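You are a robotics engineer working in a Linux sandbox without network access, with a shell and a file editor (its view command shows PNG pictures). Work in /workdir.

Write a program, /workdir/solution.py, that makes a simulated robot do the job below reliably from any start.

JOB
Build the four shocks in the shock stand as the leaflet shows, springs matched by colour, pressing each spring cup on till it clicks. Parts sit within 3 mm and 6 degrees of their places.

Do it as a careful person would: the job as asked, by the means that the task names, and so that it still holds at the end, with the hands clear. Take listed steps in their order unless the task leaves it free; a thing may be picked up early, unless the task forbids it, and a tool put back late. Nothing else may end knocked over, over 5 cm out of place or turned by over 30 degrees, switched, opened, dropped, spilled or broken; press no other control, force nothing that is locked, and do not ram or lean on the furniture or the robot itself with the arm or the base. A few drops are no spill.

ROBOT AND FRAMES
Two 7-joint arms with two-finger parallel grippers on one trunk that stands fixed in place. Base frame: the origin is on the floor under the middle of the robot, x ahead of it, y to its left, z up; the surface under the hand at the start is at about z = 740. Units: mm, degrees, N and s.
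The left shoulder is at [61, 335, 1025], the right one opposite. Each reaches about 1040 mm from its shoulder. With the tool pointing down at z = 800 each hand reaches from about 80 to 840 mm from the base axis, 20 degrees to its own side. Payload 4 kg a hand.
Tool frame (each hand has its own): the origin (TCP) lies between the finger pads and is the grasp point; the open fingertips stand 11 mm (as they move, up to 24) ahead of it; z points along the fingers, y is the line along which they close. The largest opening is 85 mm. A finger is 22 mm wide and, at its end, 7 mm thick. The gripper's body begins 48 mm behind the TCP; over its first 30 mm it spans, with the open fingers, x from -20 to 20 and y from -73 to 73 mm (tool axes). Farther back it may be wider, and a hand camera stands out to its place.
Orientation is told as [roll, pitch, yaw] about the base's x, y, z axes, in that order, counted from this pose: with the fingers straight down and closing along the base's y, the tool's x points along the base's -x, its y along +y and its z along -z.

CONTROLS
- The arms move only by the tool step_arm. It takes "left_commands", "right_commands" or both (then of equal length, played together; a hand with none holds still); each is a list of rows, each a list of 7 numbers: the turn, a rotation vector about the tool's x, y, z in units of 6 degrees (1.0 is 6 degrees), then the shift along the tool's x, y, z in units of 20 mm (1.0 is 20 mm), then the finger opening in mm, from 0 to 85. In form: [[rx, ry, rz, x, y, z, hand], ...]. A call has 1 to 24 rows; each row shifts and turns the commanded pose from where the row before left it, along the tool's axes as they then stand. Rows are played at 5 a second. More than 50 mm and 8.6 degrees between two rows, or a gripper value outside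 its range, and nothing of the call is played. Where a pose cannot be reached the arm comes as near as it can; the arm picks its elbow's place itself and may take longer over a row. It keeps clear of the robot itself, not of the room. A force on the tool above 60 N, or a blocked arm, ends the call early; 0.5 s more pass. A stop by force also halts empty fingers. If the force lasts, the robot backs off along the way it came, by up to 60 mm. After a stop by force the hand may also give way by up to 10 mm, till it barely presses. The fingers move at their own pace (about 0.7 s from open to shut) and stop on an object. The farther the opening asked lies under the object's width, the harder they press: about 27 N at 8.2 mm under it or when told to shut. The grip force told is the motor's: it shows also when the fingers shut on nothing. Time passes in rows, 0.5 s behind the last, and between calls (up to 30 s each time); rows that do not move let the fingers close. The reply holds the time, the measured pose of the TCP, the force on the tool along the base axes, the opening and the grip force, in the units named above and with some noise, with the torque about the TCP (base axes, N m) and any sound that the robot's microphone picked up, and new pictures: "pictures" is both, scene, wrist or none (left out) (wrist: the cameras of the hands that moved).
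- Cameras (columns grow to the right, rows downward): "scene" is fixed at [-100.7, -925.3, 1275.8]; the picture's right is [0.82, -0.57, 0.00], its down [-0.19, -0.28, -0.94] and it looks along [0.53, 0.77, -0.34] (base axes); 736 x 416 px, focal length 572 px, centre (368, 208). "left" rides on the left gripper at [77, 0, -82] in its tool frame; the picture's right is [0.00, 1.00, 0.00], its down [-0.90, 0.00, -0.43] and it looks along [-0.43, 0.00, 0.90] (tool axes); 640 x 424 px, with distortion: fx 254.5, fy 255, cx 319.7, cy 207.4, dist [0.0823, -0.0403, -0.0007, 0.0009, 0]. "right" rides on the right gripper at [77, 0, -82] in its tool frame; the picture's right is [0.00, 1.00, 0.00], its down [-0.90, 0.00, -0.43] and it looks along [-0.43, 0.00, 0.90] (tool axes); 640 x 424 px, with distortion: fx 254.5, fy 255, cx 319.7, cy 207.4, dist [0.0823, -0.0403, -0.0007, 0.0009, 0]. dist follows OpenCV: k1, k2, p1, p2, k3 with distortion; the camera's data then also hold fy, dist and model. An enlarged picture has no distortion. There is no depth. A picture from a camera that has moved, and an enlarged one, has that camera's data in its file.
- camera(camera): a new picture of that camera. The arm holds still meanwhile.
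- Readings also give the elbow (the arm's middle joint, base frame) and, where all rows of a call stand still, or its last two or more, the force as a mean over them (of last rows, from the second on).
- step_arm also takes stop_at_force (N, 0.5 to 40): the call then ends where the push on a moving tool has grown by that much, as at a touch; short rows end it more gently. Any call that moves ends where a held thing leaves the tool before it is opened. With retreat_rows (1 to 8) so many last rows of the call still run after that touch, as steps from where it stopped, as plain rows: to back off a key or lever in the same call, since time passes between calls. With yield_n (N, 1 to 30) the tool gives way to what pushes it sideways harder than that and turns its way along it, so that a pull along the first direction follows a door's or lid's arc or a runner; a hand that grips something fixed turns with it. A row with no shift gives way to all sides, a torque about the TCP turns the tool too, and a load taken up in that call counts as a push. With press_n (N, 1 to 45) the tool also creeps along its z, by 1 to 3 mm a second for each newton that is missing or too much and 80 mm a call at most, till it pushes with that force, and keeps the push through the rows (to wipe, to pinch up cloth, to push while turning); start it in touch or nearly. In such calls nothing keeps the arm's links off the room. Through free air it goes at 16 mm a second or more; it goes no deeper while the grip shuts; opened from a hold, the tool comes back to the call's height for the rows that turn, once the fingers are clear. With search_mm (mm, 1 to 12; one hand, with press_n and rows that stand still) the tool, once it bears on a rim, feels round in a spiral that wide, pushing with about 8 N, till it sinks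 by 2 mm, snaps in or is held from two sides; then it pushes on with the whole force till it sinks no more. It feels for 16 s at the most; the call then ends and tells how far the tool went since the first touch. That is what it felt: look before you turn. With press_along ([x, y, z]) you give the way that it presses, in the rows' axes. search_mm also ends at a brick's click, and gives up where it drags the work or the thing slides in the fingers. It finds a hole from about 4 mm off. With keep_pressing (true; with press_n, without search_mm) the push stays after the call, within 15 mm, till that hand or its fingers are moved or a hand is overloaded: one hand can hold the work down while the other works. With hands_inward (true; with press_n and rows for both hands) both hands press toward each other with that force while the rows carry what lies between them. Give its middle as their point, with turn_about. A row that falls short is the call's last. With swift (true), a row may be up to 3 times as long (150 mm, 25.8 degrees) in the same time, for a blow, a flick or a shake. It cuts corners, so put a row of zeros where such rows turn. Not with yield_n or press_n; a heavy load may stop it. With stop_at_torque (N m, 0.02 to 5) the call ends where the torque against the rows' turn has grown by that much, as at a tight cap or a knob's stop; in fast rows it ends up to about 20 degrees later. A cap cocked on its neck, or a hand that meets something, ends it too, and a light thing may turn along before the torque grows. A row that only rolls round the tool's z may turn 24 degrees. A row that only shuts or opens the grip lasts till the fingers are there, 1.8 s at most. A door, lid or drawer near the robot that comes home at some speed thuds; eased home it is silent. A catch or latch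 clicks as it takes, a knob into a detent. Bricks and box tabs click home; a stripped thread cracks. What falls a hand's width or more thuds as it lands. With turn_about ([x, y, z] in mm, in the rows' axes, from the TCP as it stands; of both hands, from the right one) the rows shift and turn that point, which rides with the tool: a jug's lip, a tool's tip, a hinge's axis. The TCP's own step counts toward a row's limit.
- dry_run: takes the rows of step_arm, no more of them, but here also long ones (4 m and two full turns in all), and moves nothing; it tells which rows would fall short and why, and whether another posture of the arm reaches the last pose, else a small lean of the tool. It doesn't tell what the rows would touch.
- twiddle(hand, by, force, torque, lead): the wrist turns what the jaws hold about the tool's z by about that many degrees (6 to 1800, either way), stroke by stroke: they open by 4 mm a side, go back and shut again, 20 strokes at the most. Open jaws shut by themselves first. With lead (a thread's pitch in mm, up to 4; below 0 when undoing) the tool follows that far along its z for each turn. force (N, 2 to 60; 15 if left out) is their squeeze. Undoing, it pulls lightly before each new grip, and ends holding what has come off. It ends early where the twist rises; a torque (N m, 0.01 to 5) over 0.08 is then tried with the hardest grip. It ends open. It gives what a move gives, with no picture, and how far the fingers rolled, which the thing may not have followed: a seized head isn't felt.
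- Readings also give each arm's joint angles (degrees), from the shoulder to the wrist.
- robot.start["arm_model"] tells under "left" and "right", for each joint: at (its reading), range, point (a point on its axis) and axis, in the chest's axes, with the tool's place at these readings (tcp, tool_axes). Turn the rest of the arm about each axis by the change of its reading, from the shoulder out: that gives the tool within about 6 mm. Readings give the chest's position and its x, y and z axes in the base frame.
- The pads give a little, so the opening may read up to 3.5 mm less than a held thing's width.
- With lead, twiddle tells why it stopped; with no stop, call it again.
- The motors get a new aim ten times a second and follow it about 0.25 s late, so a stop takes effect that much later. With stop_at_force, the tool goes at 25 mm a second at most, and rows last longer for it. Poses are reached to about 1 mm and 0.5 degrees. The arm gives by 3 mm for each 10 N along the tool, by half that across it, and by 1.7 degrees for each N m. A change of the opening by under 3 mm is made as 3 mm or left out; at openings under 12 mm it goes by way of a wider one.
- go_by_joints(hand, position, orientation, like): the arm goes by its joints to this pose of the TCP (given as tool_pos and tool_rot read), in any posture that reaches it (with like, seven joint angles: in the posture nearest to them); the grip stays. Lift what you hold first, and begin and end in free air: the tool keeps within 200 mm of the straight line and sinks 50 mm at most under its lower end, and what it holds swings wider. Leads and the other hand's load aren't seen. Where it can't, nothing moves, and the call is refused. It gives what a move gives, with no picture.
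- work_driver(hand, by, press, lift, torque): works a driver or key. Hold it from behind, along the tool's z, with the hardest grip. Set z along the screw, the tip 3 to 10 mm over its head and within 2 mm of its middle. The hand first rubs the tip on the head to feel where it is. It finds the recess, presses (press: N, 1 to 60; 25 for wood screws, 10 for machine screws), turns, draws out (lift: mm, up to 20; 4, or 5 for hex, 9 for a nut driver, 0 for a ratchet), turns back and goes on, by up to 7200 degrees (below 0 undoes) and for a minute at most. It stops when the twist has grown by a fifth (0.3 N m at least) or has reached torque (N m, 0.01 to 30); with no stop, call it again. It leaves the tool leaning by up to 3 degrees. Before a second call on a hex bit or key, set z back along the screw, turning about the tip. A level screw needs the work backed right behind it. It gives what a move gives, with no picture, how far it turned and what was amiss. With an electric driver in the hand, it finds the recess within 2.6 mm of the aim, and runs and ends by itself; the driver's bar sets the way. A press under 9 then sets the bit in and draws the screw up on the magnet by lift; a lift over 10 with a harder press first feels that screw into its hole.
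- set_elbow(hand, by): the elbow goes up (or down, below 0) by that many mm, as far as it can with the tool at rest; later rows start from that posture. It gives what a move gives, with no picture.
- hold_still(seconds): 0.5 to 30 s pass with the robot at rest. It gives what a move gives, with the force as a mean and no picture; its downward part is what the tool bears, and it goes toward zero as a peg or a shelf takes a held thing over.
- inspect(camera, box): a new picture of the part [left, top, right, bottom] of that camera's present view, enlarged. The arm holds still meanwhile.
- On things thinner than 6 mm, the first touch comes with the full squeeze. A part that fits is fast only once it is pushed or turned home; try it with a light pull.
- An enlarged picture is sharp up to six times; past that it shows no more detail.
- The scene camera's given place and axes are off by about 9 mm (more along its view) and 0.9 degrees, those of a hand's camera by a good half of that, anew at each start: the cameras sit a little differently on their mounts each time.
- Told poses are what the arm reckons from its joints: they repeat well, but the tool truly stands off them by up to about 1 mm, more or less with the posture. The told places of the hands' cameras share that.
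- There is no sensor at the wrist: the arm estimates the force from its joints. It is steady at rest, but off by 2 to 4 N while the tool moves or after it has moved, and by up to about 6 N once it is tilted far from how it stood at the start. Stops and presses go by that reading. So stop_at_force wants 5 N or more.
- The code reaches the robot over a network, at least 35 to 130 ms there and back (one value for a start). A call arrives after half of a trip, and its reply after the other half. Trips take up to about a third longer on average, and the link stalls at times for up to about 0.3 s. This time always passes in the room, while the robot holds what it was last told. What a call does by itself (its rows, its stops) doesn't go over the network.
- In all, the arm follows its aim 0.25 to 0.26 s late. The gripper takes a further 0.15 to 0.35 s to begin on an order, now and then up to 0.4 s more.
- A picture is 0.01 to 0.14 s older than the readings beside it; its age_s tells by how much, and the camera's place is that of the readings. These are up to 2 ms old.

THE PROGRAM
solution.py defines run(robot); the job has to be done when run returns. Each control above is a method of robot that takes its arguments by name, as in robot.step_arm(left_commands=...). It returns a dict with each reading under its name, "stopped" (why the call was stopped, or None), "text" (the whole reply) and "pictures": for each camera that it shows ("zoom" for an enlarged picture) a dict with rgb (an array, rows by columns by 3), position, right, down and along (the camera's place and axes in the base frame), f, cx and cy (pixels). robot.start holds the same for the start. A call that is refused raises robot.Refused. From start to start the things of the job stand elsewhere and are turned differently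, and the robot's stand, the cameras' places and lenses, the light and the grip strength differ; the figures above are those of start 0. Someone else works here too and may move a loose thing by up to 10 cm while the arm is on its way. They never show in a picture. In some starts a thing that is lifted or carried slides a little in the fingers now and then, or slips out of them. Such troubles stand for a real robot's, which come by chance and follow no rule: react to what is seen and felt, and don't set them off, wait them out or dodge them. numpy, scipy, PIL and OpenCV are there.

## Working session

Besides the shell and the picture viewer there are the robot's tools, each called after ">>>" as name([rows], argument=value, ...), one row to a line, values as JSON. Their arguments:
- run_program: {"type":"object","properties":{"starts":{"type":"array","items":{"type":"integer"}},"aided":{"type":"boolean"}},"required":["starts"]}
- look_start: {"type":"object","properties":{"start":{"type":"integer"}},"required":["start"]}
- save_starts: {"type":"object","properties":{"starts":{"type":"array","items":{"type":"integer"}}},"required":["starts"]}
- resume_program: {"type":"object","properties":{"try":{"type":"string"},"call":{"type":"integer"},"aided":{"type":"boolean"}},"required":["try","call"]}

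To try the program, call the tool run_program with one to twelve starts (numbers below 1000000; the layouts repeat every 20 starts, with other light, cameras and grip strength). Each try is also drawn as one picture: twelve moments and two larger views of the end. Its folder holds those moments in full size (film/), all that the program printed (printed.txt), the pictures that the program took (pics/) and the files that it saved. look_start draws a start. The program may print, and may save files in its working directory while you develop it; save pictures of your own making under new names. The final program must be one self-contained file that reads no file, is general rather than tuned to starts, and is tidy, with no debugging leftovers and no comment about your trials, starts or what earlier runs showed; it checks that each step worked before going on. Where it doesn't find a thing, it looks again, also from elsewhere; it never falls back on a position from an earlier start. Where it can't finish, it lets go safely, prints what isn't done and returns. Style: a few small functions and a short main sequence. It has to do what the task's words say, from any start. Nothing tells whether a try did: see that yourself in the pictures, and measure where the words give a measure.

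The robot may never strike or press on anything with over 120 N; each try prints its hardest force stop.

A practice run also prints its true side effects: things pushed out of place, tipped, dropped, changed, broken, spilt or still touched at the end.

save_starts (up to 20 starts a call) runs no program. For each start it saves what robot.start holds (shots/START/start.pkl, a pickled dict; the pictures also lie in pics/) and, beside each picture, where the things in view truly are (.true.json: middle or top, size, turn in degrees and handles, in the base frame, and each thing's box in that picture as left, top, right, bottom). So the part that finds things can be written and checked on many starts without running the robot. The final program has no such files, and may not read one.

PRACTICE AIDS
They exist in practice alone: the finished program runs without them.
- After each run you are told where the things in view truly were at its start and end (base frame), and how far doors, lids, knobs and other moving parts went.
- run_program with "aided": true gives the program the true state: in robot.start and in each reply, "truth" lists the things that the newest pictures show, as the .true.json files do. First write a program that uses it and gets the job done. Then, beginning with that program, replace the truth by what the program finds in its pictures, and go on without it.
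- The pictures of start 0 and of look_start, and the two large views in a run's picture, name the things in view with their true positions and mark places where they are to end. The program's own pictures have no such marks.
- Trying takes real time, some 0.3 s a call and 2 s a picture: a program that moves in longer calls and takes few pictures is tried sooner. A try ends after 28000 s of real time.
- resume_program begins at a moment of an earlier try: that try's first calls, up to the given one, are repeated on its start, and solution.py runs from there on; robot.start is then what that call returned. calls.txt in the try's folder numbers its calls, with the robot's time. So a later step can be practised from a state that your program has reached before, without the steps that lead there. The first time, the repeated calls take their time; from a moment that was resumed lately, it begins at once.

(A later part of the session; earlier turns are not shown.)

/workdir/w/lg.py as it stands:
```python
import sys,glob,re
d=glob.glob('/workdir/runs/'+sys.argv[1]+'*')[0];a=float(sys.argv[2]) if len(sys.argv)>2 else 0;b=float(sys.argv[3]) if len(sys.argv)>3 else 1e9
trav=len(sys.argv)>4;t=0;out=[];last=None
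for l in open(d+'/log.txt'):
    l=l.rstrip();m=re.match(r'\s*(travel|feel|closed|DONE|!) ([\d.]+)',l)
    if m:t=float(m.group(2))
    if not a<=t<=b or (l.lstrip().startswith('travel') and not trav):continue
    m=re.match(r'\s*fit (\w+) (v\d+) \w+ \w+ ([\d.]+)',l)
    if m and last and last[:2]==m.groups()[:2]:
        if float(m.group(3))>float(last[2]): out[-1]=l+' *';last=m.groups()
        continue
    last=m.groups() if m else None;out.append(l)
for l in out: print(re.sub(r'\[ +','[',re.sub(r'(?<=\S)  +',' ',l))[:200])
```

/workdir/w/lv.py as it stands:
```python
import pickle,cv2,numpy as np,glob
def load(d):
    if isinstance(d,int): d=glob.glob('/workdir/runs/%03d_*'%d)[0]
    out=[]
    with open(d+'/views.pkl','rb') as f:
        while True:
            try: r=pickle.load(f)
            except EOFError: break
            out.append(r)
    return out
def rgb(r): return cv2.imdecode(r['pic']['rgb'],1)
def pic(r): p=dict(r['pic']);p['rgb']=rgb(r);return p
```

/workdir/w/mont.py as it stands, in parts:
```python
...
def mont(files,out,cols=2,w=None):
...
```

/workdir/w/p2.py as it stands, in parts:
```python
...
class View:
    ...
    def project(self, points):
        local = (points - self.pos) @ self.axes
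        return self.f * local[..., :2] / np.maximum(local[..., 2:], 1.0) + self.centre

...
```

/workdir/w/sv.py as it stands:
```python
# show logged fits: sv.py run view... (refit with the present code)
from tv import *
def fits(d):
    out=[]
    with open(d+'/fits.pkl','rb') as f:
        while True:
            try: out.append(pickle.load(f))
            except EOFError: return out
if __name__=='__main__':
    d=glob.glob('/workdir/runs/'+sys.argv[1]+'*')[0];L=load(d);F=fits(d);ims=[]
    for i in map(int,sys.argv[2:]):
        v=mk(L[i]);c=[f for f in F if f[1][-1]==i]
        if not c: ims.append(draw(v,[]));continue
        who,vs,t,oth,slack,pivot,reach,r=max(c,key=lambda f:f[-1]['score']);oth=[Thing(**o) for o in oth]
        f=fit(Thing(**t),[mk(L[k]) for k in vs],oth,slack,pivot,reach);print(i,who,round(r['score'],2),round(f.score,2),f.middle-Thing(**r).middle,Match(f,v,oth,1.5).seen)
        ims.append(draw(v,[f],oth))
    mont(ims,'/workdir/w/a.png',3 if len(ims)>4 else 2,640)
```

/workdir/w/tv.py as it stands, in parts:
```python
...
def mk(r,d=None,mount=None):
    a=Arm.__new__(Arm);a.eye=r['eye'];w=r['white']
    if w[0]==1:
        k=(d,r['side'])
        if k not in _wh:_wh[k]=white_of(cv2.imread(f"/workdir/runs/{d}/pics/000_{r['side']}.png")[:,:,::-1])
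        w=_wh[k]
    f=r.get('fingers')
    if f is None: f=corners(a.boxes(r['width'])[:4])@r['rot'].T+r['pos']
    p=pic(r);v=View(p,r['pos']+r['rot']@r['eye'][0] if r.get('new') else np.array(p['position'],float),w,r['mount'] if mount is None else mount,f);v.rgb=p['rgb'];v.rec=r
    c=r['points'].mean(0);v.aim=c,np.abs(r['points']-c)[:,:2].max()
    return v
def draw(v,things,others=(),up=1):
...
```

>>> run_program(starts=[224,225,226,227,228,229,230,231,232,233,234,235])

```text
start 224: the program ran to its end; ended at 939 s after 530 calls; force stops 0; side effects: none; picture: runs/027_start224/film.png
truly, at the start (base frame, mm): shock stand middle [457.0, 59.0, 757.0], turned 133.0 degrees; short shock absorber middle [453.0, 359.0, 764.0], turned 92.0 degrees; long shock absorber middle [464.0, 314.0, 764.0], turned 92.0 degrees; long shock absorber middle [466.0, 268.0, 764.0], turned 92.0 degrees; short shock absorber middle [458.0, 222.0, 764.0], turned 92.0 degrees; long coil spring middle [506.0, -153.0, 782.0], turned -96.0 degrees; short coil spring middle [501.0, -199.0, 773.0], turned -96.0 degrees; short coil spring middle [527.0, -252.0, 773.0], turned -96.0 degrees; long coil spring middle [514.0, -294.0, 782.0], turned -25.0 degrees; spring cup middle [410.0, -132.0, 750.0], turned -145.0 degrees; spring cup middle [462.0, -167.0, 752.0], turned 121.0 degrees; spring cup middle [412.0, -232.0, 752.0], turned 143.0 degrees; spring cup middle [432.0, -284.0, 752.0], turned -96.0 degrees; leaflet middle [698.0, 73.0, 873.0], turned -92.0 degrees; peg board middle [469.0, -218.0, 751.0], turned -96.0 degrees; notched board middle [466.0, 291.0, 752.0], turned -88.0 degrees
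truly, at the end (base frame, mm): shock stand middle [457.0, 59.0, 757.0], turned 133.0 degrees; short shock absorber middle [502.0, 11.0, 806.0], turned -47.0 degrees; long shock absorber middle [411.0, 107.0, 815.0], turned -48.0 degrees; long shock absorber middle [442.0, 75.0, 815.0], turned -48.0 degrees; short shock absorber middle [472.0, 43.0, 806.0], turned -49.0 degrees; long coil spring middle [410.0, 107.0, 820.0], turned -45.0 degrees; short coil spring middle [473.0, 43.0, 811.0], turned -52.0 degrees; short coil spring middle [503.0, 12.0, 811.0], turned -62.0 degrees; long coil spring middle [442.0, 75.0, 820.0], turned 46.0 degrees; spring cup middle [411.0, 107.0, 860.0], turned 152.0 degrees; spring cup middle [502.0, 11.0, 842.0], turned 137.0 degrees; spring cup middle [442.0, 75.0, 860.0], turned 136.0 degrees; spring cup middle [472.0, 43.0, 842.0], turned -49.0 degrees; notched board middle [466.0, 291.0, 752.0], turned -88.0 degrees; sensor plug middle [584.0, 535.0, 746.0], turned 90.0 degrees; peg board middle [470.0, -217.0, 751.0], turned -96.0 degrees
822 Trying again: the fingers did not close on the cup.

start 225: the program ran to its end; ended at 904 s after 507 calls; force stops 0; side effects: none; picture: runs/027_start225/film.png
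truly, at the start (base frame, mm): shock stand middle [552.0, -85.0, 757.0], turned 22.0 degrees; short shock absorber middle [526.0, 318.0, 764.0], turned 97.0 degrees; long shock absorber middle [540.0, 273.0, 764.0], turned 97.0 degrees; long shock absorber middle [546.0, 228.0, 764.0], turned 97.0 degrees; short shock absorber middle [543.0, 181.0, 764.0], turned 97.0 degrees; long coil spring middle [550.0, -201.0, 782.0], turned -90.0 degrees; short coil spring middle [550.0, -247.0, 773.0], turned -90.0 degrees; short coil spring middle [550.0, -293.0, 773.0], turned -90.0 degrees; long coil spring middle [550.0, -339.0, 782.0], turned -90.0 degrees; spring cup middle [506.0, -184.0, 752.0], turned -99.0 degrees; spring cup middle [490.0, -247.0, 752.0], turned -90.0 degrees; spring cup middle [490.0, -293.0, 752.0], turned -90.0 degrees; spring cup middle [490.0, -339.0, 752.0], turned -90.0 degrees; notched board middle [544.0, 250.0, 752.0], turned -83.0 degrees; peg board middle [520.0, -270.0, 751.0], turned -90.0 degrees; leaflet middle [783.0, -11.0, 873.0], turned -94.0 degrees
truly, at the end (base frame, mm): shock stand middle [552.0, -85.0, 757.0], turned 22.0 degrees; short shock absorber middle [532.0, -94.0, 806.0], turned 22.0 degrees; long shock absorber middle [573.0, -77.0, 815.0], turned 21.0 degrees; long shock absorber middle [614.0, -61.0, 815.0], turned 21.0 degrees; short shock absorber middle [490.0, -109.0, 806.0], turned 22.0 degrees; long coil spring middle [614.0, -60.0, 820.0], turned -82.0 degrees; short coil spring middle [490.0, -108.0, 811.0], turned -87.0 degrees; short coil spring middle [532.0, -94.0, 811.0], turned -112.0 degrees; long coil spring middle [573.0, -78.0, 820.0], turned -69.0 degrees; spring cup middle [490.0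, -109.0, 842.0], turned -25.0 degrees; spring cup middle [573.0, -77.0, 860.0], turned -93.0 degrees; spring cup middle [614.0, -61.0, 860.0], turned -21.0 degrees; spring cup middle [532.0, -94.0, 842.0], turned -94.0 degrees; peg board middle [523.0, -264.0, 751.0], turned -89.0 degrees; notched board middle [544.0, 250.0, 752.0], turned -83.0 degrees; sensor plug middle [635.0, 485.0, 746.0], turned 90.0 degrees

start 226: the program ran to its end; ended at 957 s after 530 calls; force stops 0; side effects: none; picture: runs/027_start226/film.png
truly, at the start (base frame, mm): shock stand middle [553.0, 129.0, 757.0], turned 105.0 degrees; short shock absorber middle [483.0, 453.0, 764.0], turned 87.0 degrees; long shock absorber middle [490.0, 406.0, 764.0], turned 87.0 degrees; long shock absorber middle [487.0, 360.0, 764.0], turned 87.0 degrees; short shock absorber middle [475.0, 315.0, 764.0], turned 87.0 degrees; long coil spring middle [506.0, -48.0, 782.0], turned 10.0 degrees; short coil spring middle [550.0, -97.0, 773.0], turned -90.0 degrees; short coil spring middle [576.0, -143.0, 773.0], turned 38.0 degrees; long coil spring middle [618.0, -195.0, 752.0], turned 88.0 degrees; spring cup middle [457.0, -16.0, 749.0], turned -5.0 degrees; spring cup middle [490.0, -97.0, 752.0], turned -90.0 degrees; spring cup middle [490.0, -143.0, 752.0], turned -90.0 degrees; spring cup middle [490.0, -189.0, 752.0], turned -90.0 degrees; peg board middle [520.0, -120.0, 751.0], turned -90.0 degrees; notched board middle [489.0, 383.0, 752.0], turned -93.0 degrees; leaflet middle [783.0, 167.0, 873.0], turned -79.0 degrees
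truly, at the end (base frame, mm): shock stand middle [553.0, 129.0, 757.0], turned 105.0 degrees; short shock absorber middle [570.0, 65.0, 806.0], turned 95.0 degrees; long shock absorber middle [536.0, 193.0, 815.0], turned 105.0 degrees; long shock absorber middle [548.0, 150.0, 815.0], turned 107.0 degrees; short shock absorber middle [559.0, 108.0, 806.0], turned 105.0 degrees; long coil spring middle [537.0, 193.0, 820.0], turned 42.0 degrees; short coil spring middle [560.0, 108.0, 811.0], turned -106.0 degrees; short coil spring middle [571.0, 65.0, 811.0], turned 48.0 degrees; long coil spring middle [548.0, 150.0, 820.0], turned 109.0 degrees; spring cup middle [536.0, 193.0, 860.0], turned 4.0 degrees; spring cup middle [570.0, 65.0, 842.0], turned -68.0 degrees; spring cup middle [548.0, 150.0, 860.0], turned -111.0 degrees; spring cup middle [559.0, 108.0, 842.0], turned -94.0 degrees; notched board middle [489.0, 383.0, 752.0], turned -93.0 degrees; sensor plug middle [635.0, 635.0, 746.0], turned 90.0 degrees; peg board middle [520.0, -120.0, 751.0], turned -90.0 degrees

start 227: the program ran to its end; ended at 1013 s after 559 calls; force stops 0; side effects: none; picture: runs/027_start227/film.png
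truly, at the start (base frame, mm): shock stand middle [458.0, -45.0, 757.0], turned 66.0 degrees; short shock absorber middle [388.0, 306.0, 764.0], turned 87.0 degrees; long shock absorber middle [394.0, 259.0, 764.0], turned 87.0 degrees; long shock absorber middle [392.0, 213.0, 764.0], turned 87.0 degrees; short shock absorber middle [380.0, 168.0, 764.0], turned 87.0 degrees; long coil spring middle [501.0, -139.0, 752.0], turned -26.0 degrees; short coil spring middle [454.0, -246.0, 773.0], turned -93.0 degrees; short coil spring middle [451.0, -292.0, 773.0], turned -93.0 degrees; long coil spring middle [448.0, -338.0, 782.0], turned -93.0 degrees; spring cup middle [396.0, -197.0, 752.0], turned -93.0 degrees; spring cup middle [373.0, -236.0, 752.0], turned -93.0 degrees; spring cup middle [391.0, -289.0, 752.0], turned -93.0 degrees; spring cup middle [389.0, -334.0, 752.0], turned -93.0 degrees; leaflet middle [682.0, 24.0, 873.0], turned -98.0 degrees; notched board middle [394.0, 236.0, 752.0], turned -93.0 degrees; peg board middle [422.0, -267.0, 751.0], turned -93.0 degrees
truly, at the end (base frame, mm): shock stand middle [458.0, -45.0, 757.0], turned 66.0 degrees; short shock absorber middle [431.0, -105.0, 806.0], turned -100.0 degrees; long shock absorber middle [485.0, 15.0, 815.0], turned 52.0 degrees; long shock absorber middle [467.0, -25.0, 815.0], turned 68.0 degrees; short shock absorber middle [449.0, -65.0, 806.0], turned 46.0 degrees; long coil spring middle [468.0, -25.0, 820.0], turned -9.0 degrees; short coil spring middle [449.0, -66.0, 811.0], turned -74.0 degrees; short coil spring middle [431.0, -104.0, 811.0], turned -96.0 degrees; long coil spring middle [485.0, 14.0, 820.0], turned -56.0 degrees; spring cup middle [449.0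, -65.0, 842.0], turned -61.0 degrees; spring cup middle [467.0, -25.0, 860.0], turned -41.0 degrees; spring cup middle [431.0, -105.0, 842.0], turned -83.0 degrees; spring cup middle [485.0, 15.0, 860.0], turned -74.0 degrees; sensor plug middle [535.0, 485.0, 746.0], turned 90.0 degrees; peg board middle [422.0, -267.0, 751.0], turned -93.0 degrees; sensor plug middle [535.0, 527.0, 746.0], turned 90.0 degrees
285 Trying again: the part left the fingers.
491 Trying again: the part left the fingers.

start 228: the program ran to its end; ended at 890 s after 513 calls; force stops 0; side effects: none; picture: runs/027_start228/film.png
truly, at the start (base frame, mm): shock stand middle [456.0, -30.0, 757.0], turned 36.0 degrees; short shock absorber middle [442.0, 250.0, 764.0], turned 103.0 degrees; long shock absorber middle [461.0, 207.0, 764.0], turned 103.0 degrees; long shock absorber middle [472.0, 163.0, 764.0], turned 103.0 degrees; short shock absorber middle [474.0, 116.0, 764.0], turned 103.0 degrees; long coil spring middle [576.0, -241.0, 752.0], turned 87.0 degrees; short coil spring middle [500.0, -297.0, 773.0], turned -90.0 degrees; short coil spring middle [500.0, -343.0, 773.0], turned -90.0 degrees; long coil spring middle [500.0, -389.0, 782.0], turned -90.0 degrees; spring cup middle [410.0, -240.0, 752.0], turned 83.0 degrees; spring cup middle [440.0, -297.0, 752.0], turned -90.0 degrees; spring cup middle [412.0, -341.0, 752.0], turned -55.0 degrees; spring cup middle [440.0, -389.0, 752.0], turned -90.0 degrees; notched board middle [467.0, 185.0, 752.0], turned -77.0 degrees; peg board middle [470.0, -320.0, 751.0], turned -90.0 degrees; leaflet middle [717.0, -65.0, 873.0], turned -88.0 degrees
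truly, at the end (base frame, mm): shock stand middle [456.0, -30.0, 757.0], turned 36.0 degrees; short shock absorber middle [438.0, -43.0, 806.0], turned 35.0 degrees; long shock absorber middle [510.0, 8.0, 815.0], turned 36.0 degrees; long shock absorber middle [474.0, -17.0, 815.0], turned 38.0 degrees; short shock absorber middle [403.0, -69.0, 806.0], turned 35.0 degrees; long coil spring middle [510.0, 8.0, 820.0], turned 51.0 degrees; short coil spring middle [438.0, -43.0, 811.0], turned -62.0 degrees; short coil spring middle [403.0, -68.0, 811.0], turned -88.0 degrees; long coil spring middle [475.0, -17.0, 820.0], turned -50.0 degrees; spring cup middle [510.0, 8.0, 860.0], turned 117.0 degrees; spring cup middle [474.0, -17.0, 860.0], turned -17.0 degrees; spring cup middle [438.0, -43.0, 842.0], turned -40.0 degrees; spring cup middle [403.0, -69.0, 842.0], turned -100.0 degrees; peg board middle [469.0, -319.0, 751.0], turned -90.0 degrees; sensor plug middle [585.0, 435.0, 746.0], turned 90.0 degrees; sensor plug middle [585.0, 477.0, 746.0], turned 90.0 degrees

start 229: the program ran to its end; ended at 1048 s after 566 calls; force stops 0; side effects: none; picture: runs/027_start229/film.png
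truly, at the start (base frame, mm): shock stand middle [430.0, 26.0, 757.0], turned 151.0 degrees; short shock absorber middle [480.0, 365.0, 764.0], turned 92.0 degrees; long shock absorber middle [490.0, 320.0, 764.0], turned 92.0 degrees; long shock absorber middle [491.0, 274.0, 764.0], turned 92.0 degrees; short shock absorber middle [484.0, 227.0, 764.0], turned 92.0 degrees; long coil spring middle [521.0, -84.0, 752.0], turned -179.0 degrees; short coil spring middle [512.0, -176.0, 773.0], turned -50.0 degrees; short coil spring middle [500.0, -243.0, 773.0], turned -90.0 degrees; long coil spring middle [500.0, -289.0, 782.0], turned -90.0 degrees; spring cup middle [400.0, -150.0, 750.0], turned 37.0 degrees; spring cup middle [440.0, -197.0, 752.0], turned -90.0 degrees; spring cup middle [440.0, -243.0, 752.0], turned -90.0 degrees; spring cup middle [440.0, -289.0, 752.0], turned -90.0 degrees; leaflet middle [721.0, 111.0, 873.0], turned -96.0 degrees; notched board middle [492.0, 297.0, 752.0], turned -88.0 degrees; peg board middle [470.0, -220.0, 751.0], turned -90.0 degrees
truly, at the end (base frame, mm): shock stand middle [430.0, 26.0, 757.0], turned 151.0 degrees; short shock absorber middle [450.0, 16.0, 806.0], turned -40.0 degrees; long shock absorber middle [410.0, 37.0, 815.0], turned -33.0 degrees; long shock absorber middle [372.0, 58.0, 815.0], turned -32.0 degrees; short shock absorber middle [488.0, -5.0, 806.0], turned -29.0 degrees; long coil spring middle [410.0, 36.0, 820.0], turned 17.0 degrees; short coil spring middle [489.0, -5.0, 811.0], turned 2.0 degrees; short coil spring middle [449.0, 16.0, 811.0], turned -43.0 degrees; long coil spring middle [372.0, 58.0, 820.0], turned -10.0 degrees; spring cup middle [372.0, 58.0, 860.0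], turned -23.0 degrees; spring cup middle [488.0, -5.0, 842.0], turned -22.0 degrees; spring cup middle [410.0, 37.0, 860.0], turned 121.0 degrees; spring cup middle [450.0, 16.0, 842.0], turned -7.0 degrees; notched board middle [492.0, 296.0, 752.0], turned -88.0 degrees; sensor plug middle [585.0, 535.0, 746.0], turned 90.0 degrees; peg board middle [469.0, -219.0, 751.0], turned -90.0 degrees
786 Trying again: the cup is not seen in the fingers.
790 Trying again: the cup is not seen in the fingers.
795 Trying again: the cup is not seen in the fingers.
799 Trying again: the cup is not seen in the fingers.

start 230: the program ran to its end; ended at 965 s after 525 calls; force stops 0; side effects: none; picture: runs/027_start230/film.png
truly, at the start (base frame, mm): shock stand middle [528.0, -12.0, 757.0], turned 53.0 degrees; short shock absorber middle [491.0, 312.0, 764.0], turned 108.0 degrees; long shock absorber middle [514.0, 271.0, 764.0], turned 108.0 degrees; long shock absorber middle [528.0, 228.0, 764.0], turned 108.0 degrees; short shock absorber middle [534.0, 181.0, 764.0], turned 108.0 degrees; long coil spring middle [618.0, -204.0, 752.0], turned 91.0 degrees; short coil spring middle [550.0, -247.0, 773.0], turned -90.0 degrees; short coil spring middle [550.0, -293.0, 773.0], turned -90.0 degrees; long coil spring middle [540.0, -409.0, 752.0], turned -4.0 degrees; spring cup middle [449.0, -211.0, 749.0], turned -93.0 degrees; spring cup middle [490.0, -247.0, 752.0], turned -90.0 degrees; spring cup middle [490.0, -293.0, 752.0], turned -90.0 degrees; spring cup middle [490.0, -339.0, 752.0], turned -90.0 degrees; peg board middle [520.0, -270.0, 751.0], turned -90.0 degrees; notched board middle [522.0, 250.0, 752.0], turned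 -72.0 degrees; leaflet middle [756.0, -28.0, 873.0], turned -85.0 degrees
truly, at the end (base frame, mm): shock stand middle [528.0, -12.0, 757.0], turned 53.0 degrees; short shock absorber middle [490.0, -65.0, 806.0], turned 53.0 degrees; long shock absorber middle [541.0, 5.0, 815.0], turned 55.0 degrees; long shock absorber middle [568.0, 40.0, 815.0], turned 56.0 degrees; short shock absorber middle [515.0, -30.0, 806.0], turned 53.0 degrees; long coil spring middle [568.0, 40.0, 820.0], turned -141.0 degrees; short coil spring middle [514.0, -30.0, 811.0], turned -65.0 degrees; short coil spring middle [490.0, -65.0, 811.0], turned -82.0 degrees; long coil spring middle [541.0, 4.0, 820.0], turned -22.0 degrees; spring cup middle [568.0, 40.0, 860.0], turned -21.0 degrees; spring cup middle [490.0, -65.0, 842.0], turned -158.0 degrees; spring cup middle [541.0, 5.0, 860.0], turned -8.0 degrees; spring cup middle [515.0, -30.0, 842.0], turned -101.0 degrees; peg board middle [520.0, -270.0, 751.0], turned -90.0 degrees; notched board middle [523.0, 248.0, 752.0], turned -72.0 degrees; sensor plug middle [634.0, 485.0, 746.0], turned 90.0 degrees

start 231: the program ran to its end; ended at 943 s after 541 calls; force stops 0; side effects: none; picture: runs/027_start231/film.png
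truly, at the start (base frame, mm): shock stand middle [381.0, -6.0, 757.0], turned 17.0 degrees; short shock absorber middle [403.0, 313.0, 764.0], turned 92.0 degrees; long shock absorber middle [414.0, 267.0, 764.0], turned 92.0 degrees; long shock absorber middle [416.0, 221.0, 764.0], turned 92.0 degrees; short shock absorber middle [409.0, 175.0, 764.0], turned 92.0 degrees; long coil spring middle [446.0, -137.0, 752.0], turned 175.0 degrees; short coil spring middle [456.0, -254.0, 773.0], turned -95.0 degrees; short coil spring middle [453.0, -300.0, 773.0], turned -95.0 degrees; long coil spring middle [524.0, -334.0, 752.0], turned -90.0 degrees; spring cup middle [400.0, -203.0, 752.0], turned -95.0 degrees; spring cup middle [397.0, -249.0, 752.0], turned -95.0 degrees; spring cup middle [393.0, -295.0, 752.0], turned -95.0 degrees; spring cup middle [389.0, -341.0, 752.0], turned -95.0 degrees; peg board middle [425.0, -275.0, 751.0], turned -95.0 degrees; notched board middle [416.0, 244.0, 752.0], turned -88.0 degrees; leaflet middle [681.0, 8.0, 873.0], turned -108.0 degrees
truly, at the end (base frame, mm): shock stand middle [381.0, -6.0, 757.0], turned 17.0 degrees; short shock absorber middle [319.0, -26.0, 806.0], turned 17.0 degrees; long shock absorber middle [444.0, 13.0, 815.0], turned 27.0 degrees; long shock absorber middle [402.0, 0.0, 815.0], turned 19.0 degrees; short shock absorber middle [360.0, -13.0, 806.0], turned 32.0 degrees; long coil spring middle [444.0, 12.0, 820.0], turned -119.0 degrees; short coil spring middle [319.0, -25.0, 811.0], turned -82.0 degrees; short coil spring middle [360.0, -12.0, 811.0], turned -79.0 degrees; long coil spring middle [402.0, -1.0, 820.0], turned -59.0 degrees; spring cup middle [444.0, 13.0,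 860.0], turned -99.0 degrees; spring cup middle [319.0, -26.0, 842.0], turned -102.0 degrees; spring cup middle [360.0, -13.0, 842.0], turned -95.0 degrees; spring cup middle [402.0, 0.0, 860.0], turned -101.0 degrees; sensor plug middle [534.0, 485.0, 746.0], turned 90.0 degrees; peg board middle [425.0, -275.0, 751.0], turned -95.0 degrees; sensor plug middle [534.0, 527.0, 746.0], turned 90.0 degrees
220 Trying again: the part left the fingers.

start 232: the program ran to its end; ended at 927 s after 525 calls; force stops 0; side effects: none; picture: runs/027_start232/film.png
truly, at the start (base frame, mm): shock stand middle [445.0, 128.0, 757.0], turned 170.0 degrees; short shock absorber middle [465.0, 462.0, 764.0], turned 76.0 degrees; long shock absorber middle [463.0, 415.0, 764.0], turned 76.0 degrees; long shock absorber middle [452.0, 371.0, 764.0], turned 76.0 degrees; short shock absorber middle [433.0, 328.0, 764.0], turned 76.0 degrees; long coil spring middle [508.0, 20.0, 752.0], turned -1.0 degrees; short coil spring middle [506.0, -102.0, 773.0], turned -96.0 degrees; short coil spring middle [527.0, -145.0, 773.0], turned -76.0 degrees; long coil spring middle [571.0, -210.0, 752.0], turned 80.0 degrees; spring cup middle [422.0, -19.0, 750.0], turned -177.0 degrees; spring cup middle [446.0, -96.0, 752.0], turned -96.0 degrees; spring cup middle [442.0, -141.0, 752.0], turned -96.0 degrees; spring cup middle [437.0, -187.0, 752.0], turned -96.0 degrees; leaflet middle [698.0, 184.0, 873.0], turned -98.0 degrees; peg board middle [474.0, -121.0, 751.0], turned -96.0 degrees; notched board middle [459.0, 393.0, 752.0], turned -104.0 degrees
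truly, at the end (base frame, mm): shock stand middle [445.0, 128.0, 757.0], turned 170.0 degrees; short shock absorber middle [467.0, 124.0, 806.0], turned -10.0 degrees; long shock absorber middle [381.0, 139.0, 815.0], turned -7.0 degrees; long shock absorber middle [423.0, 131.0, 815.0], turned -11.0 degrees; short shock absorber middle [510.0, 116.0, 806.0], turned -11.0 degrees; long coil spring middle [381.0, 140.0, 820.0], turned -3.0 degrees; short coil spring middle [466.0, 125.0, 811.0], turned -129.0 degrees; short coil spring middle [510.0, 117.0, 811.0], turned -20.0 degrees; long coil spring middle [423.0, 131.0, 820.0], turned -171.0 degrees; spring cup middle [381.0, 139.0, 860.0], turned -170.0 degrees; spring cup middle [467.0, 124.0, 842.0], turned -87.0 degrees; spring cup middle [510.0, 116.0, 842.0], turned -126.0 degrees; spring cup middle [423.0, 131.0, 860.0], turned -61.0 degrees; notched board middle [459.0, 393.0, 752.0], turned -104.0 degrees; sensor plug middle [584.0, 635.0, 746.0], turned 90.0 degrees; peg board middle [474.0, -121.0, 751.0], turned -96.0 degrees

start 233: the program ran to its end; ended at 992 s after 529 calls; force stops 0; side effects: none; picture: runs/027_start233/film.png
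truly, at the start (base frame, mm): shock stand middle [426.0, -2.0, 757.0], turned 55.0 degrees; short shock absorber middle [490.0, 381.0, 764.0], turned 88.0 degrees; long shock absorber middle [497.0, 334.0, 764.0], turned 88.0 degrees; long shock absorber middle [495.0, 289.0, 764.0], turned 88.0 degrees; short shock absorber middle [484.0, 243.0, 764.0], turned 88.0 degrees; long coil spring middle [500.0, -151.0, 782.0], turned -90.0 degrees; short coil spring middle [500.0, -197.0, 773.0], turned -90.0 degrees; short coil spring middle [500.0, -243.0, 773.0], turned -90.0 degrees; long coil spring middle [574.0, -282.0, 752.0], turned -89.0 degrees; spring cup middle [398.0, -180.0, 748.0], turned -156.0 degrees; spring cup middle [440.0, -197.0, 752.0], turned -90.0 degrees; spring cup middle [456.0, -245.0, 752.0], turned 4.0 degrees; spring cup middle [440.0, -289.0, 752.0], turned -90.0 degrees; leaflet middle [706.0, 43.0, 873.0], turned -91.0 degrees; peg board middle [470.0, -220.0, 751.0], turned -90.0 degrees; notched board middle [497.0, 311.0, 752.0], turned -92.0 degrees
truly, at the end (base frame, mm): shock stand middle [426.0, -2.0, 757.0], turned 55.0 degrees; short shock absorber middle [389.0, -55.0, 806.0], turned 55.0 degrees; long shock absorber middle [439.0, 16.0, 815.0], turned 55.0 degrees; long shock absorber middle [465.0, 53.0, 815.0], turned 54.0 degrees; short shock absorber middle [414.0, -19.0, 806.0], turned 55.0 degrees; long coil spring middle [465.0, 53.0, 820.0], turned -65.0 degrees; short coil spring middle [389.0, -56.0, 811.0], turned -81.0 degrees; short coil spring middle [414.0, -19.0, 811.0], turned -61.0 degrees; long coil spring middle [440.0, 15.0, 820.0], turned -22.0 degrees; spring cup middle [439.0, 16.0, 860.0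], turned -77.0 degrees; spring cup middle [414.0, -19.0, 842.0], turned -21.0 degrees; spring cup middle [389.0, -55.0, 842.0], turned -41.0 degrees; spring cup middle [465.0, 53.0, 860.0], turned -87.0 degrees; notched board middle [497.0, 311.0, 752.0], turned -92.0 degrees; peg board middle [471.0, -224.0, 751.0], turned -91.0 degrees; sensor plug middle [584.0, 535.0, 746.0], turned 90.0 degrees

start 234: the program ran to its end; ended at 930 s after 501 calls; force stops 0; side effects: none; picture: runs/027_start234/film.png
truly, at the start (base frame, mm): shock stand middle [579.0, -65.0, 757.0], turned -38.0 degrees; short shock absorber middle [556.0, 248.0, 764.0], turned 74.0 degrees; long shock absorber middle [552.0, 202.0, 764.0], turned 74.0 degrees; long shock absorber middle [539.0, 157.0, 764.0], turned 74.0 degrees; short shock absorber middle [518.0, 116.0, 764.0], turned 74.0 degrees; long coil spring middle [603.0, -220.0, 782.0], turned 146.0 degrees; short coil spring middle [585.0, -271.0, 773.0], turned -2.0 degrees; short coil spring middle [577.0, -319.0, 773.0], turned -142.0 degrees; long coil spring middle [607.0, -394.0, 782.0], turned 115.0 degrees; spring cup middle [540.0, -239.0, 752.0], turned -96.0 degrees; spring cup middle [508.0, -279.0, 752.0], turned 169.0 degrees; spring cup middle [531.0, -331.0, 752.0], turned -96.0 degrees; spring cup middle [527.0, -376.0, 752.0], turned -96.0 degrees; peg board middle [563.0, -311.0, 751.0], turned -96.0 degrees; notched board middle [546.0, 179.0, 752.0], turned -106.0 degrees; leaflet middle [829.0, -35.0, 873.0], turned -101.0 degrees
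truly, at the end (base frame, mm): shock stand middle [579.0, -65.0, 757.0], turned -38.0 degrees; short shock absorber middle [527.0, -24.0, 806.0], turned -39.0 degrees; long shock absorber middle [596.0, -79.0, 815.0], turned -37.0 degrees; long shock absorber middle [632.0, -106.0, 815.0], turned -40.0 degrees; short shock absorber middle [562.0, -52.0, 806.0], turned -38.0 degrees; long coil spring middle [632.0, -105.0, 820.0], turned 96.0 degrees; short coil spring middle [526.0, -24.0, 811.0], turned 74.0 degrees; short coil spring middle [562.0, -52.0, 811.0], turned -82.0 degrees; long coil spring middle [596.0, -79.0, 820.0], turned -152.0 degrees; spring cup middle [596.0, -79.0, 860.0], turned -40.0 degrees; spring cup middle [632.0, -106.0, 860.0], turned 119.0 degrees; spring cup middle [527.0, -24.0, 842.0], turned -35.0 degrees; spring cup middle [562.0, -52.0, 842.0], turned -46.0 degrees; peg board middle [563.0, -311.0, 751.0], turned -96.0 degrees; sensor plug middle [684.0, 435.0, 746.0], turned 90.0 degrees; notched board middle [547.0, 180.0, 752.0], turned -106.0 degrees

start 235: the program ran to its end; ended at 985 s after 545 calls; force stops 0; side effects: none; picture: runs/027_start235/film.png
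truly, at the start (base frame, mm): shock stand middle [537.0, 133.0, 757.0], turned -82.0 degrees; short shock absorber middle [506.0, 460.0, 764.0], turned 84.0 degrees; long shock absorber middle [510.0, 413.0, 764.0], turned 84.0 degrees; long shock absorber middle [505.0, 367.0, 764.0], turned 84.0 degrees; short shock absorber middle [491.0, 322.0, 764.0], turned 84.0 degrees; long coil spring middle [660.0, -29.0, 752.0], turned 169.0 degrees; short coil spring middle [562.0, -125.0, 773.0], turned -95.0 degrees; short coil spring middle [558.0, -171.0, 773.0], turned -95.0 degrees; long coil spring middle [554.0, -216.0, 782.0], turned -95.0 degrees; spring cup middle [391.0, -48.0, 746.0], turned 96.0 degrees; spring cup middle [521.0, -110.0, 752.0], turned 92.0 degrees; spring cup middle [473.0, -148.0, 752.0], turned 127.0 degrees; spring cup middle [494.0, -211.0, 752.0], turned -95.0 degrees; peg board middle [530.0, -145.0, 751.0], turned -95.0 degrees; notched board middle [508.0, 390.0, 752.0], turned -96.0 degrees; leaflet middle [760.0, 207.0, 873.0], turned -86.0 degrees
truly, at the end (base frame, mm): shock stand middle [537.0, 133.0, 757.0], turned -82.0 degrees; short shock absorber middle [529.0, 198.0, 806.0], turned 98.0 degrees; long shock absorber middle [540.0, 111.0, 815.0], turned 109.0 degrees; long shock absorber middle [545.0, 67.0, 815.0], turned -78.0 degrees; short shock absorber middle [535.0, 155.0, 806.0], turned 95.0 degrees; long coil spring middle [545.0, 67.0, 820.0], turned -136.0 degrees; short coil spring middle [529.0, 199.0, 811.0], turned -67.0 degrees; short coil spring middle [535.0, 154.0, 811.0], turned -83.0 degrees; long coil spring middle [541.0, 112.0, 820.0], turned -67.0 degrees; spring cup middle [535.0,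 155.0, 842.0], turned 175.0 degrees; spring cup middle [540.0, 111.0, 860.0], turned 165.0 degrees; spring cup middle [545.0, 67.0, 860.0], turned 85.0 degrees; spring cup middle [529.0, 198.0, 842.0], turned -79.0 degrees; notched board middle [508.0, 389.0, 752.0], turned -96.0 degrees; peg board middle [530.0, -145.0, 751.0], turned -95.0 degrees; sensor plug middle [635.0, 635.0, 746.0], turned 90.0 degrees
```

```bash
cd /workdir; python3 w/lg.py 027_start224 795 850 | cut -c1-170 | head -30; echo ======; python3 w/lg.py 027_start229 750 900 | cut -c1-170 | head -50; echo =====; python3 w/lg.py 027_start227 280 310 | cut -c1-150| head -8; python3 w/lg.py 027_start227 486 530 | cut -c1-150| head -12; python3 w/lg.py 027_start231 215 235 | cut -c1-150 | head -8; grep -c snap runs/027_start*/log.txt
```

```text
     ! 795.9 right [471.3 42.9 876.1] F -0.3 w 11.6 snap
DONE 799.9 cup -22.0
  scan [412. -231.6 755. ] 85 v88 cpu 0.5
      cup dark 0.91 at [411.8 -231.5 752.1] ax [0 0 100]
  pick right cup dark 0.91 at [411.8 -231.5 752.1] ax [0 0 100] heldax [0. 0. -100.] yaw -137 cpu 0.6
    feel 812.9 right goal [411.8 -231.5 821.1] off [-0.1 0.2 -0.1] F 0.5
    fit pick v90 cup dark 0.83 at [412. -231.3 752. ] ax [-1 0 100] moved [0.2 0.2 -0. ] 0.7
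    feel 815.4 right goal [412. -231.3 806.1] off [-0.4 0.1 -0.1] F -0.2
     ! 818.0 right [412.3 -231.8 774. ] F -1.0 w 39.6 stopped in row 9 (right hand): the force on the tool changed by as much as was asked; the commanded pose now lies on
    feel 818.0 right goal [412. -231.3 771.1] off [0.3 -0.5 2.9] F -1.0
Trying again: the fingers did not close on the cup.
  scan [411.8 -230.3 755. ] 85 v91 cpu 2.4
      cup dark 0.91 at [412.6 -229.5 752.5] ax [0 0 100]
  pick right cup dark 0.91 at [412.6 -229.5 752.5] ax [0 0 100] heldax [0. 0. -100.] yaw -62 cpu 0.8
    feel 838.7 right goal [412.6 -229.5 821.5] off [0.1 0.3 -0.4] F 1.0
    fit pick v93 cup dark 0.92 at [412.5 -229.7 751.9] ax [0 0 100] moved [-0.1 -0.2 -0.6] 0.3
    feel 841.2 right goal [412.5 -229.7 805.9] off [0.1 -0.2 0.3] F -0.1
    feel 843.6 right goal [412.5 -229.7 770.9] off [-0.3 -0.3 -0.1] F 0.9
  closed 845.7 right 25.2 F -0.1 grip 33.3
======
     ! 751.5 right [489.5 -4.7 875.6] F 1.5 w 11.6 snap
DONE 756.0 cup -66.0
  scan [440.7 -288.7 755. ] 85 v79 cpu 0.8
      cup dark 0.94 at [440.5 -242.5 751.9] ax [0 0 100]
      cup dark 0.93 at [440.4 -288.6 751.7] ax [0 0 100]
  pick right cup dark 0.94 at [440.5 -242.5 751.9] ax [0 0 100] heldax [0. 0. -100.] yaw -122 cpu 0.6
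    feel 771.0 right goal [440.5 -242.5 820.9] off [0.2 -0.2 -0.2] F -0.6
    fit pick v81 cup dark 0.85 at [440.6 -242.8 751.7] ax [-1 0 100] moved [0.1 -0.3 -0.2] 0.5
    feel 773.6 right goal [440.6 -242.8 805.7] off [0.3 -0.4 -0.7] F 0.5
    feel 776.1 right goal [440.6 -242.8 770.7] off [-0.6 0.4 0.5] F 1.2
  closed 778.4 right 25.2 F -0.6 grip 37.2
    fit renew_stand v82 stand both 0.96 at [430.4 26.8 757. ] ax [0 0 100] moved [-0.3 -0.2 0. ] 0.0
    fit measure_held v83 cup dark 0.28 at [449.8 14.9 914.7] ax [-18 29 94] moved [-0.8 -0.3 0.3] 4.3 *
Trying again: the cup is not seen in the fingers.
    fit renew_stand v84 stand both 0.96 at [430.3 27.2 757. ] ax [0 0 100] moved [-0.1 0.4 0. ] 0.0
    fit measure_held v85 cup dark 0.23 at [450.1 14.8 908.7] ax [-21 26 94] moved [0.5 -1. 0.3] 3.6 *
Trying again: the cup is not seen in the fingers.
    fit renew_stand v86 stand both 0.96 at [430.3 27. 757. ] ax [0 0 100] moved [0. -0.2 0. ] 0.0
    fit measure_held v87 cup dark 0.27 at [449.8 14.9 913.2] ax [-17 27 95] moved [-0.9 -0.5 -0.2] 3.0 *
Trying again: the cup is not seen in the fingers.
    fit renew_stand v88 stand both 0.96 at [430.2 26.9 757. ] ax [0 0 100] moved [-0.1 -0.1 0. ] 0.0
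    fit measure_held v89 cup dark 0.26 at [448.6 15.3 914.4] ax [-17 30 94] moved [-0.8 -0.4 0.1] 4.1 *
Trying again: the cup is not seen in the fingers.
    feel 812.1 right goal [360.8 -59. 765.2] off [0. -0.7 -1. ] F 0.2
  scan [440.4 -288.6 755. ] 85 v90 cpu 0.5
      cup dark 0.93 at [440.2 -288.4 751.5] ax [0 0 100]
  pick right cup dark 0.93 at [440.2 -288.4 751.5] ax [0 0 100] heldax [0. 0. -100.] yaw -138 cpu 0.7
    feel 830.2 right goal [440.2 -288.4 820.6] off [-0. -0. -0.2] F 0.4
    fit pick v92 cup dark 0.88 at [439.9 -288.4 751.5] ax [-1 0 100] moved [-0.3 0. -0. ] 0.5
    feel 832.9 right goal [439.9 -288.4 805.5] off [0.1 -0.2 0.1] F 0.9
    feel 835.3 right goal [439.9 -288.4 770.5] off [-0.1 -0. 0.2] F 0.6
  closed 837.5 right 25.5 F 0.7 grip 38.2
    fit renew_stand v93 stand both 0.96 at [430.4 26.9 757. ] ax [0 0 100] moved [0.2 0. 0. ] 0.0
    fit measure_held v94 cup dark 0.85 at [450.1 15.3 908.2] ax [-2 0 100] moved [0.5 -0.6 -0.1] 0.7
    feel 854.1 right goal [449.3 17.1 861.1] off [-0.3 -0.5 0.6] F 2.2
    fit is_seated v95 cup dark 0.84 at [449.6 15.6 842.9] ax [0 -2 100] moved [-0. -0.8 1.2] 1.1
    feel 863.0 right goal [449.6 16.4 880.7] off [-0.1 -0.1 -0.1] F -0.3
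     ! 869.2 right [449.7 16.5 876.4] F -1.2 w 12.5 snap
DONE 873.5 cup -22.0
  scan [360.9 -59.6 755. ] 85 v96 cpu 62.2
      cup dark 0.92 at [351. -67.4 744.5] ax [0 0 -100]
      cup dark 0.90 at [400.2 -149.9 747.9] ax [-38 0 93]
      cup dark 0.57 at [474.8 -7.1 868.8] ax [7 100 0]
  pick right cup dark 0.92 at [351. -67.4 744.5] ax [0 0 -100] heldax [0. 0. 100.] yaw -164 cpu 0.5
=====
  closed 280.1 left 19.3 F 0.8 grip 29.7
  handover shock blue 0.87 at [430. 0. 965.] ax [0 -71 71] heldax [0. 0. -100.] cpu 0.3
     ! 284.6 left [389.4 125.3 933.3] F 1.9 w 0.0 stopped in row 5 (left hand): the held thing left the tool; the commanded pose is now the measured o
Trying again: the part left the fingers.
  scan [389.4 125.3 755. ] 85 v31 cpu 19.0
      shock blue 0.76 at [395.4 95.7 749.6] ax [99 -4 -13]
      cup dark 0.47 at [440.6 212.5 750.7] ax [-96 29 0]
      spring orange 0.40 at [344.4 208.8 784.5] ax [-21 -17 96]
    feel 487.6 left goal [376.7 259.4 776.7] off [0.4 -0.1 0.2] F 0.2
  closed 489.8 left 19.3 F 1.0 grip 29.9
     ! 491.0 left [376.8 259.4 827.3] F -0.9 w 0.0 stopped in row 4 (left hand): the held thing left the tool; the commanded pose is now the measured 
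Trying again: the part left the fingers.
  scan [376.8 259.4 755. ] 85 v50 cpu 5.5
      shock orange 0.83 at [399.7 261.2 765.9] ax [100 2 6]
  pick left shock orange 0.83 at [399.7 261.2 765.9] ax [100 2 6] heldax [100. 0. 0.] yaw -179 cpu 0.1
    feel 514.0 left goal [380.9 260.9 829.6] off [1.1 -0.1 -0.8] F 1.5
    fit pick v52 shock orange 0.88 at [398.8 260.8 765.4] ax [100 2 7] moved [-1. -0.4 -0.5] 0.3
    feel 516.6 left goal [379.8 260.5 814. ] off [0.5 0. 0. ] F 1.2
    feel 519.0 left goal [379.8 260.5 779. ] off [-0. -0.4 -0.6] F -0.6
  closed 521.1 left 18.7 F 0.2 grip 30.2
    feel 216.6 left goal [399.3 173.8 776.8] off [0.1 -0.1 -0.3] F 0.7
  closed 218.7 left 19.1 F -0.2 grip 39.9
     ! 220.0 left [399.3 173.1 828.4] F -0.4 w 0.0 stopped in row 4 (left hand): the held thing left the tool; the commanded pose is now the measured 
Trying again: the part left the fingers.
  scan [399.3 173.1 755. ] 85 v27 cpu 23.4
      shock blue 0.75 at [409.1 175.3 762. ] ax [100 4 0]
      shock orange 0.76 at [416.7 221.1 762.4] ax [100 5 0]
      cup dark 0.37 at [460.7 272.4 747.9] ax [-17 26 95]
runs/027_start224/log.txt:4
runs/027_start225/log.txt:4
runs/027_start226/log.txt:4
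runs/027_start227/log.txt:4
runs/027_start228/log.txt:4
runs/027_start229/log.txt:4
runs/027_start230/log.txt:4
runs/027_start231/log.txt:4
runs/027_start232/log.txt:4
runs/027_start233/log.txt:4
runs/027_start234/log.txt:4
runs/027_start235/log.txt:4
```

```bash
cd /workdir/w; python3 sv.py 027_start229 83 85 89 94
```

```text
83 measure_held 0.28 0.28 [0. 0. 0.] 127
85 measure_held 0.23 0.23 [0. 0. 0.] 129
89 measure_held 0.26 0.26 [0. 0. 0.] 127
94 measure_held 0.85 0.85 [0. 0. 0.] 123
```

View /workdir/w/a.png

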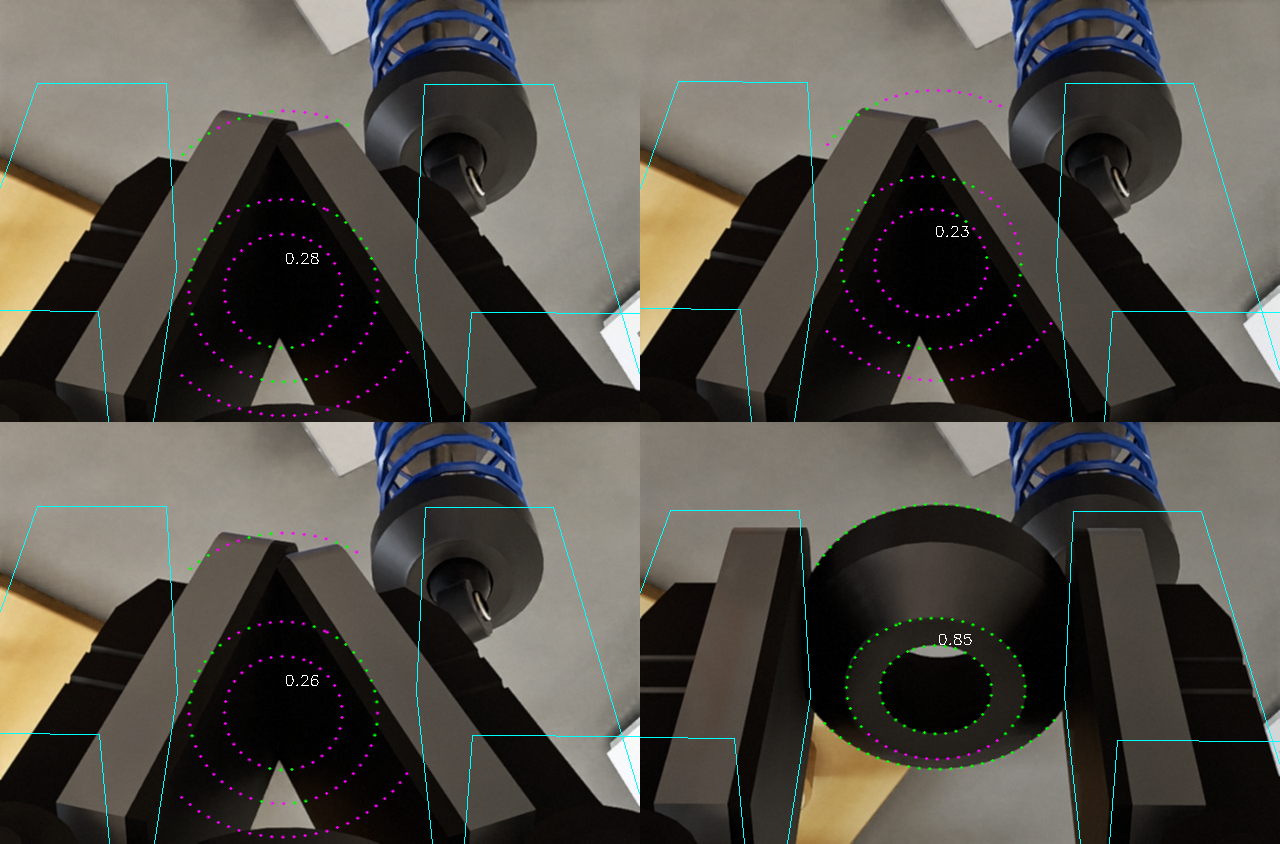

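```bash
cd /workdir; grep -n -B8 -m1 "not seen in the fingers" runs/016_start203/log.txt | cut -c1-170; grep -l "not seen in the fingers" runs/*/log.txt; for d in runs/016* runs/025* runs/027*; do echo -n "$d: "; grep -A8 "pick .* cup" $d/log.txt | grep closed | awk '{printf "%s/%s ", $4,$8}'; echo; done; python3 w/lg.py 027_start229 776 790 1 | cut -c1-150
```

```text
749-    fit measure_held v99 cup dark 0.14 at [569.3 -63.8 897.7] ax [-2 11 99] moved [-0.1  0.5 -0. ] 1.8 
750-    fit measure_held v99 cup dark 0.16 at [568.9 -60.9 896.6] ax [  0 -27  96] moved [-0.5  1.6 -1. ] 0.7 
751-    fit measure_held v99 cup dark 0.16 at [569.2 -64.9 898.2] ax [-1 26 97] moved [-0.3 -0.1  0.3] 0.9 
752-    fit measure_held v99 cup dark 0.13 at [569.1 -65.1 893.7] ax [  0   0 100] moved [-0.3 -1.4  1.1] 0.1 
753-    fit measure_held v99 cup dark 0.15 at [568.6 -63.3 892.4] ax [  2 -17  98] moved [-0.8 -0.2 -0.1] 2.1 
754-    fit measure_held v99 cup dark 0.16 at [569.1 -65.9 893.4] ax [ 0 16 99] moved [-0.3 -1.6  0.7] 1.2 
755-    fit measure_held v99 cup dark 0.15 at [568.3 -61.7 892.3] ax [  3 -32  95] moved [-1.1  0.8 -0.4] 3.0 
756-    fit measure_held v99 cup dark 0.18 at [569.2 -66.7 893.4] ax [ 0 28 96] moved [-0.2 -1.9  0.6] 0.5 
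757:Trying again: the cup is not seen in the fingers.
runs/009_start22/log.txt
runs/016_start203/log.txt
runs/027_start229/log.txt
runs/016_start200: 24.8/44.0 25.9/43.4 25.6/44.2 24.8/44.1 
runs/016_start201: 24.9/26.6 25.3/26.6 25.6/26.5 25.3/26.4 25.6/26.3 
runs/016_start202: 24.9/40.9 24.9/41.0 25.5/41.1 25.5/41.1 
runs/016_start203: 25.5/25.7 24.8/25.5 25.5/25.5 25.5/25.7 24.8/26.2 
runs/016_start204: 25.2/30.8 26.0/30.9 26.0/30.6 24.8/30.9 
runs/016_start205: 25.7/34.0 25.2/33.5 25.7/33.7 24.7/34.2 
runs/016_start206: 24.8/30.5 24.8/30.9 25.9/30.7 25.9/31.1 
runs/016_start207: 24.8/26.7 25.6/26.7 25.6/27.0 26.0/26.8 
runs/016_start208: 25.5/26.8 25.5/26.8 26.0/26.9 25.2/26.8 
runs/016_start209: 24.7/33.9 24.7/33.5 26.0/34.2 24.7/34.1 
runs/016_start210: 24.8/32.5 24.8/33.3 26.0/32.8 26.0/33.4 
runs/016_start211: 24.9/27.1 24.9/26.8 26.1/26.6 24.9/26.7 
runs/025_start212: 24.7/43.6 24.7/44.1 25.7/43.8 25.9/43.7 
runs/025_start213: 25.5/23.7 26.1/24.1 26.1/23.4 26.1/23.9 
runs/025_start214: 24.8/27.1 26.0/27.1 24.8/26.9 26.0/26.3 
runs/025_start215: 24.8/42.9 26.0/42.7 26.0/42.7 25.7/42.5 
runs/025_start216: 26.0/26.2 25.5/26.2 25.5/26.1 25.3/25.7 
runs/025_start217: 24.9/39.4 25.3/40.6 24.9/39.7 26.0/39.7 
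runs/025_start218: 25.2/24.1 25.2/24.0 26.1/23.6 25.5/24.0 
runs/025_start219: 24.8/44.5 25.1/44.4 26.0/44.6 24.8/45.0 
runs/025_start220: 24.8/45.0 25.6/44.9 24.8/44.1 25.9/44.8 
runs/025_start221: 24.7/35.5 25.8/36.6 24.7/35.9 25.5/35.1 
runs/025_start222: 24.8/27.2 24.8/26.9 25.9/27.9 25.9/27.8 25.2/27.5 
runs/025_start223: 
runs/027_start224: 24.8/32.7 25.6/33.3 25.2/33.3 24.8/33.0 
runs/027_start225: 25.6/21.5 25.2/22.2 24.8/21.8 25.9/21.8 
runs/027_start226: 25.0/38.9 25.7/39.1 26.1/38.9 26.1/38.9 
runs/027_start227: 25.6/29.7 25.9/29.9 25.9/29.8 25.6/29.5 
runs/027_start228: 26.0/27.9 25.2/27.6 25.6/27.7 25.6/27.8 
runs/027_start229: 24.9/37.8 25.2/37.2 25.5/38.2 25.5/38.1 25.5/38.5 24.9/37.9 
runs/027_start230: 24.9/34.9 26.0/34.7 26.0/34.0 26.0/34.8 
runs/027_start231: 25.3/39.9 24.9/39.6 25.5/40.1 24.9/40.1 
runs/027_start232: 24.9/27.4 25.3/28.2 26.0/27.8 25.5/28.5 
runs/027_start233: 25.1/43.1 25.7/43.9 25.7/44.2 26.1/43.2 
runs/027_start234: 25.1/36.8 25.7/36.8 24.8/37.0 25.9/37.3 
runs/027_start235: 25.6/41.0 26.0/40.5 26.0/40.9 25.6/41.0 
    feel 776.1 right goal [440.6 -242.8 770.7] off [-0.6 0.4 0.5] F 1.2
  closed 778.4 right 25.2 F -0.6 grip 37.2
        travel 783.5 right [449.9 16.6 927.1] w100 D567 lean0 q [72 43 55 82 -35 73 108]
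    fit renew_stand v82 stand both 0.96 at [430.4 26.8 757. ] ax [0 0 100] moved [-0.3 -0.2 0. ] 0.0
    fit measure_held v83 cup dark 0.28 at [449.8 14.9 914.7] ax [-18 29 94] moved [-0.8 -0.3 0.3] 4.3 *
Trying again: the cup is not seen in the fingers.
        travel 788.0 right [449.6 16.4 927.1] w100 D567 lean0 q [72 43 55 82 -35 73 107]
    fit renew_stand v84 stand both 0.96 at [430.3 27.2 757. ] ax [0 0 100] moved [-0.1 0.4 0. ] 0.0
    fit measure_held v85 cup dark 0.23 at [450.1 14.8 908.7] ax [-21 26 94] moved [0.5 -1. 0.3] 3.6 *
Trying again: the cup is not seen in the fingers.
```

```bash
cd /workdir/w; cat > t16.py <<'E'
from tv import *
ims=[]
for d in ('027_start234','025_start222','027_start229','027_start231'):
    L=load('/workdir/runs/'+d);v=mk(L[8]);im=draw(v,[])
    for x in range(200,501,50):
        P=v.project(np.array([(x,y,740.) for y in range(-500,501,10)]))
        cv2.polylines(im,[P.astype(np.int32)],False,(0,0,255),1)
        q=[p for p in P if 20<p[1]<60 and 0<p[0]<640]
        if q: cv2.putText(im,str(x),tuple(q[0].astype(int)),0,.45,(255,0,0),1)
    cv2.putText(im,d,(200,410),0,.6,(0,255,0),2);ims.append(im)
mont(ims,'/workdir/w/a.png',2,640)
E
python3 t16.py
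```

```text
(no output)
```

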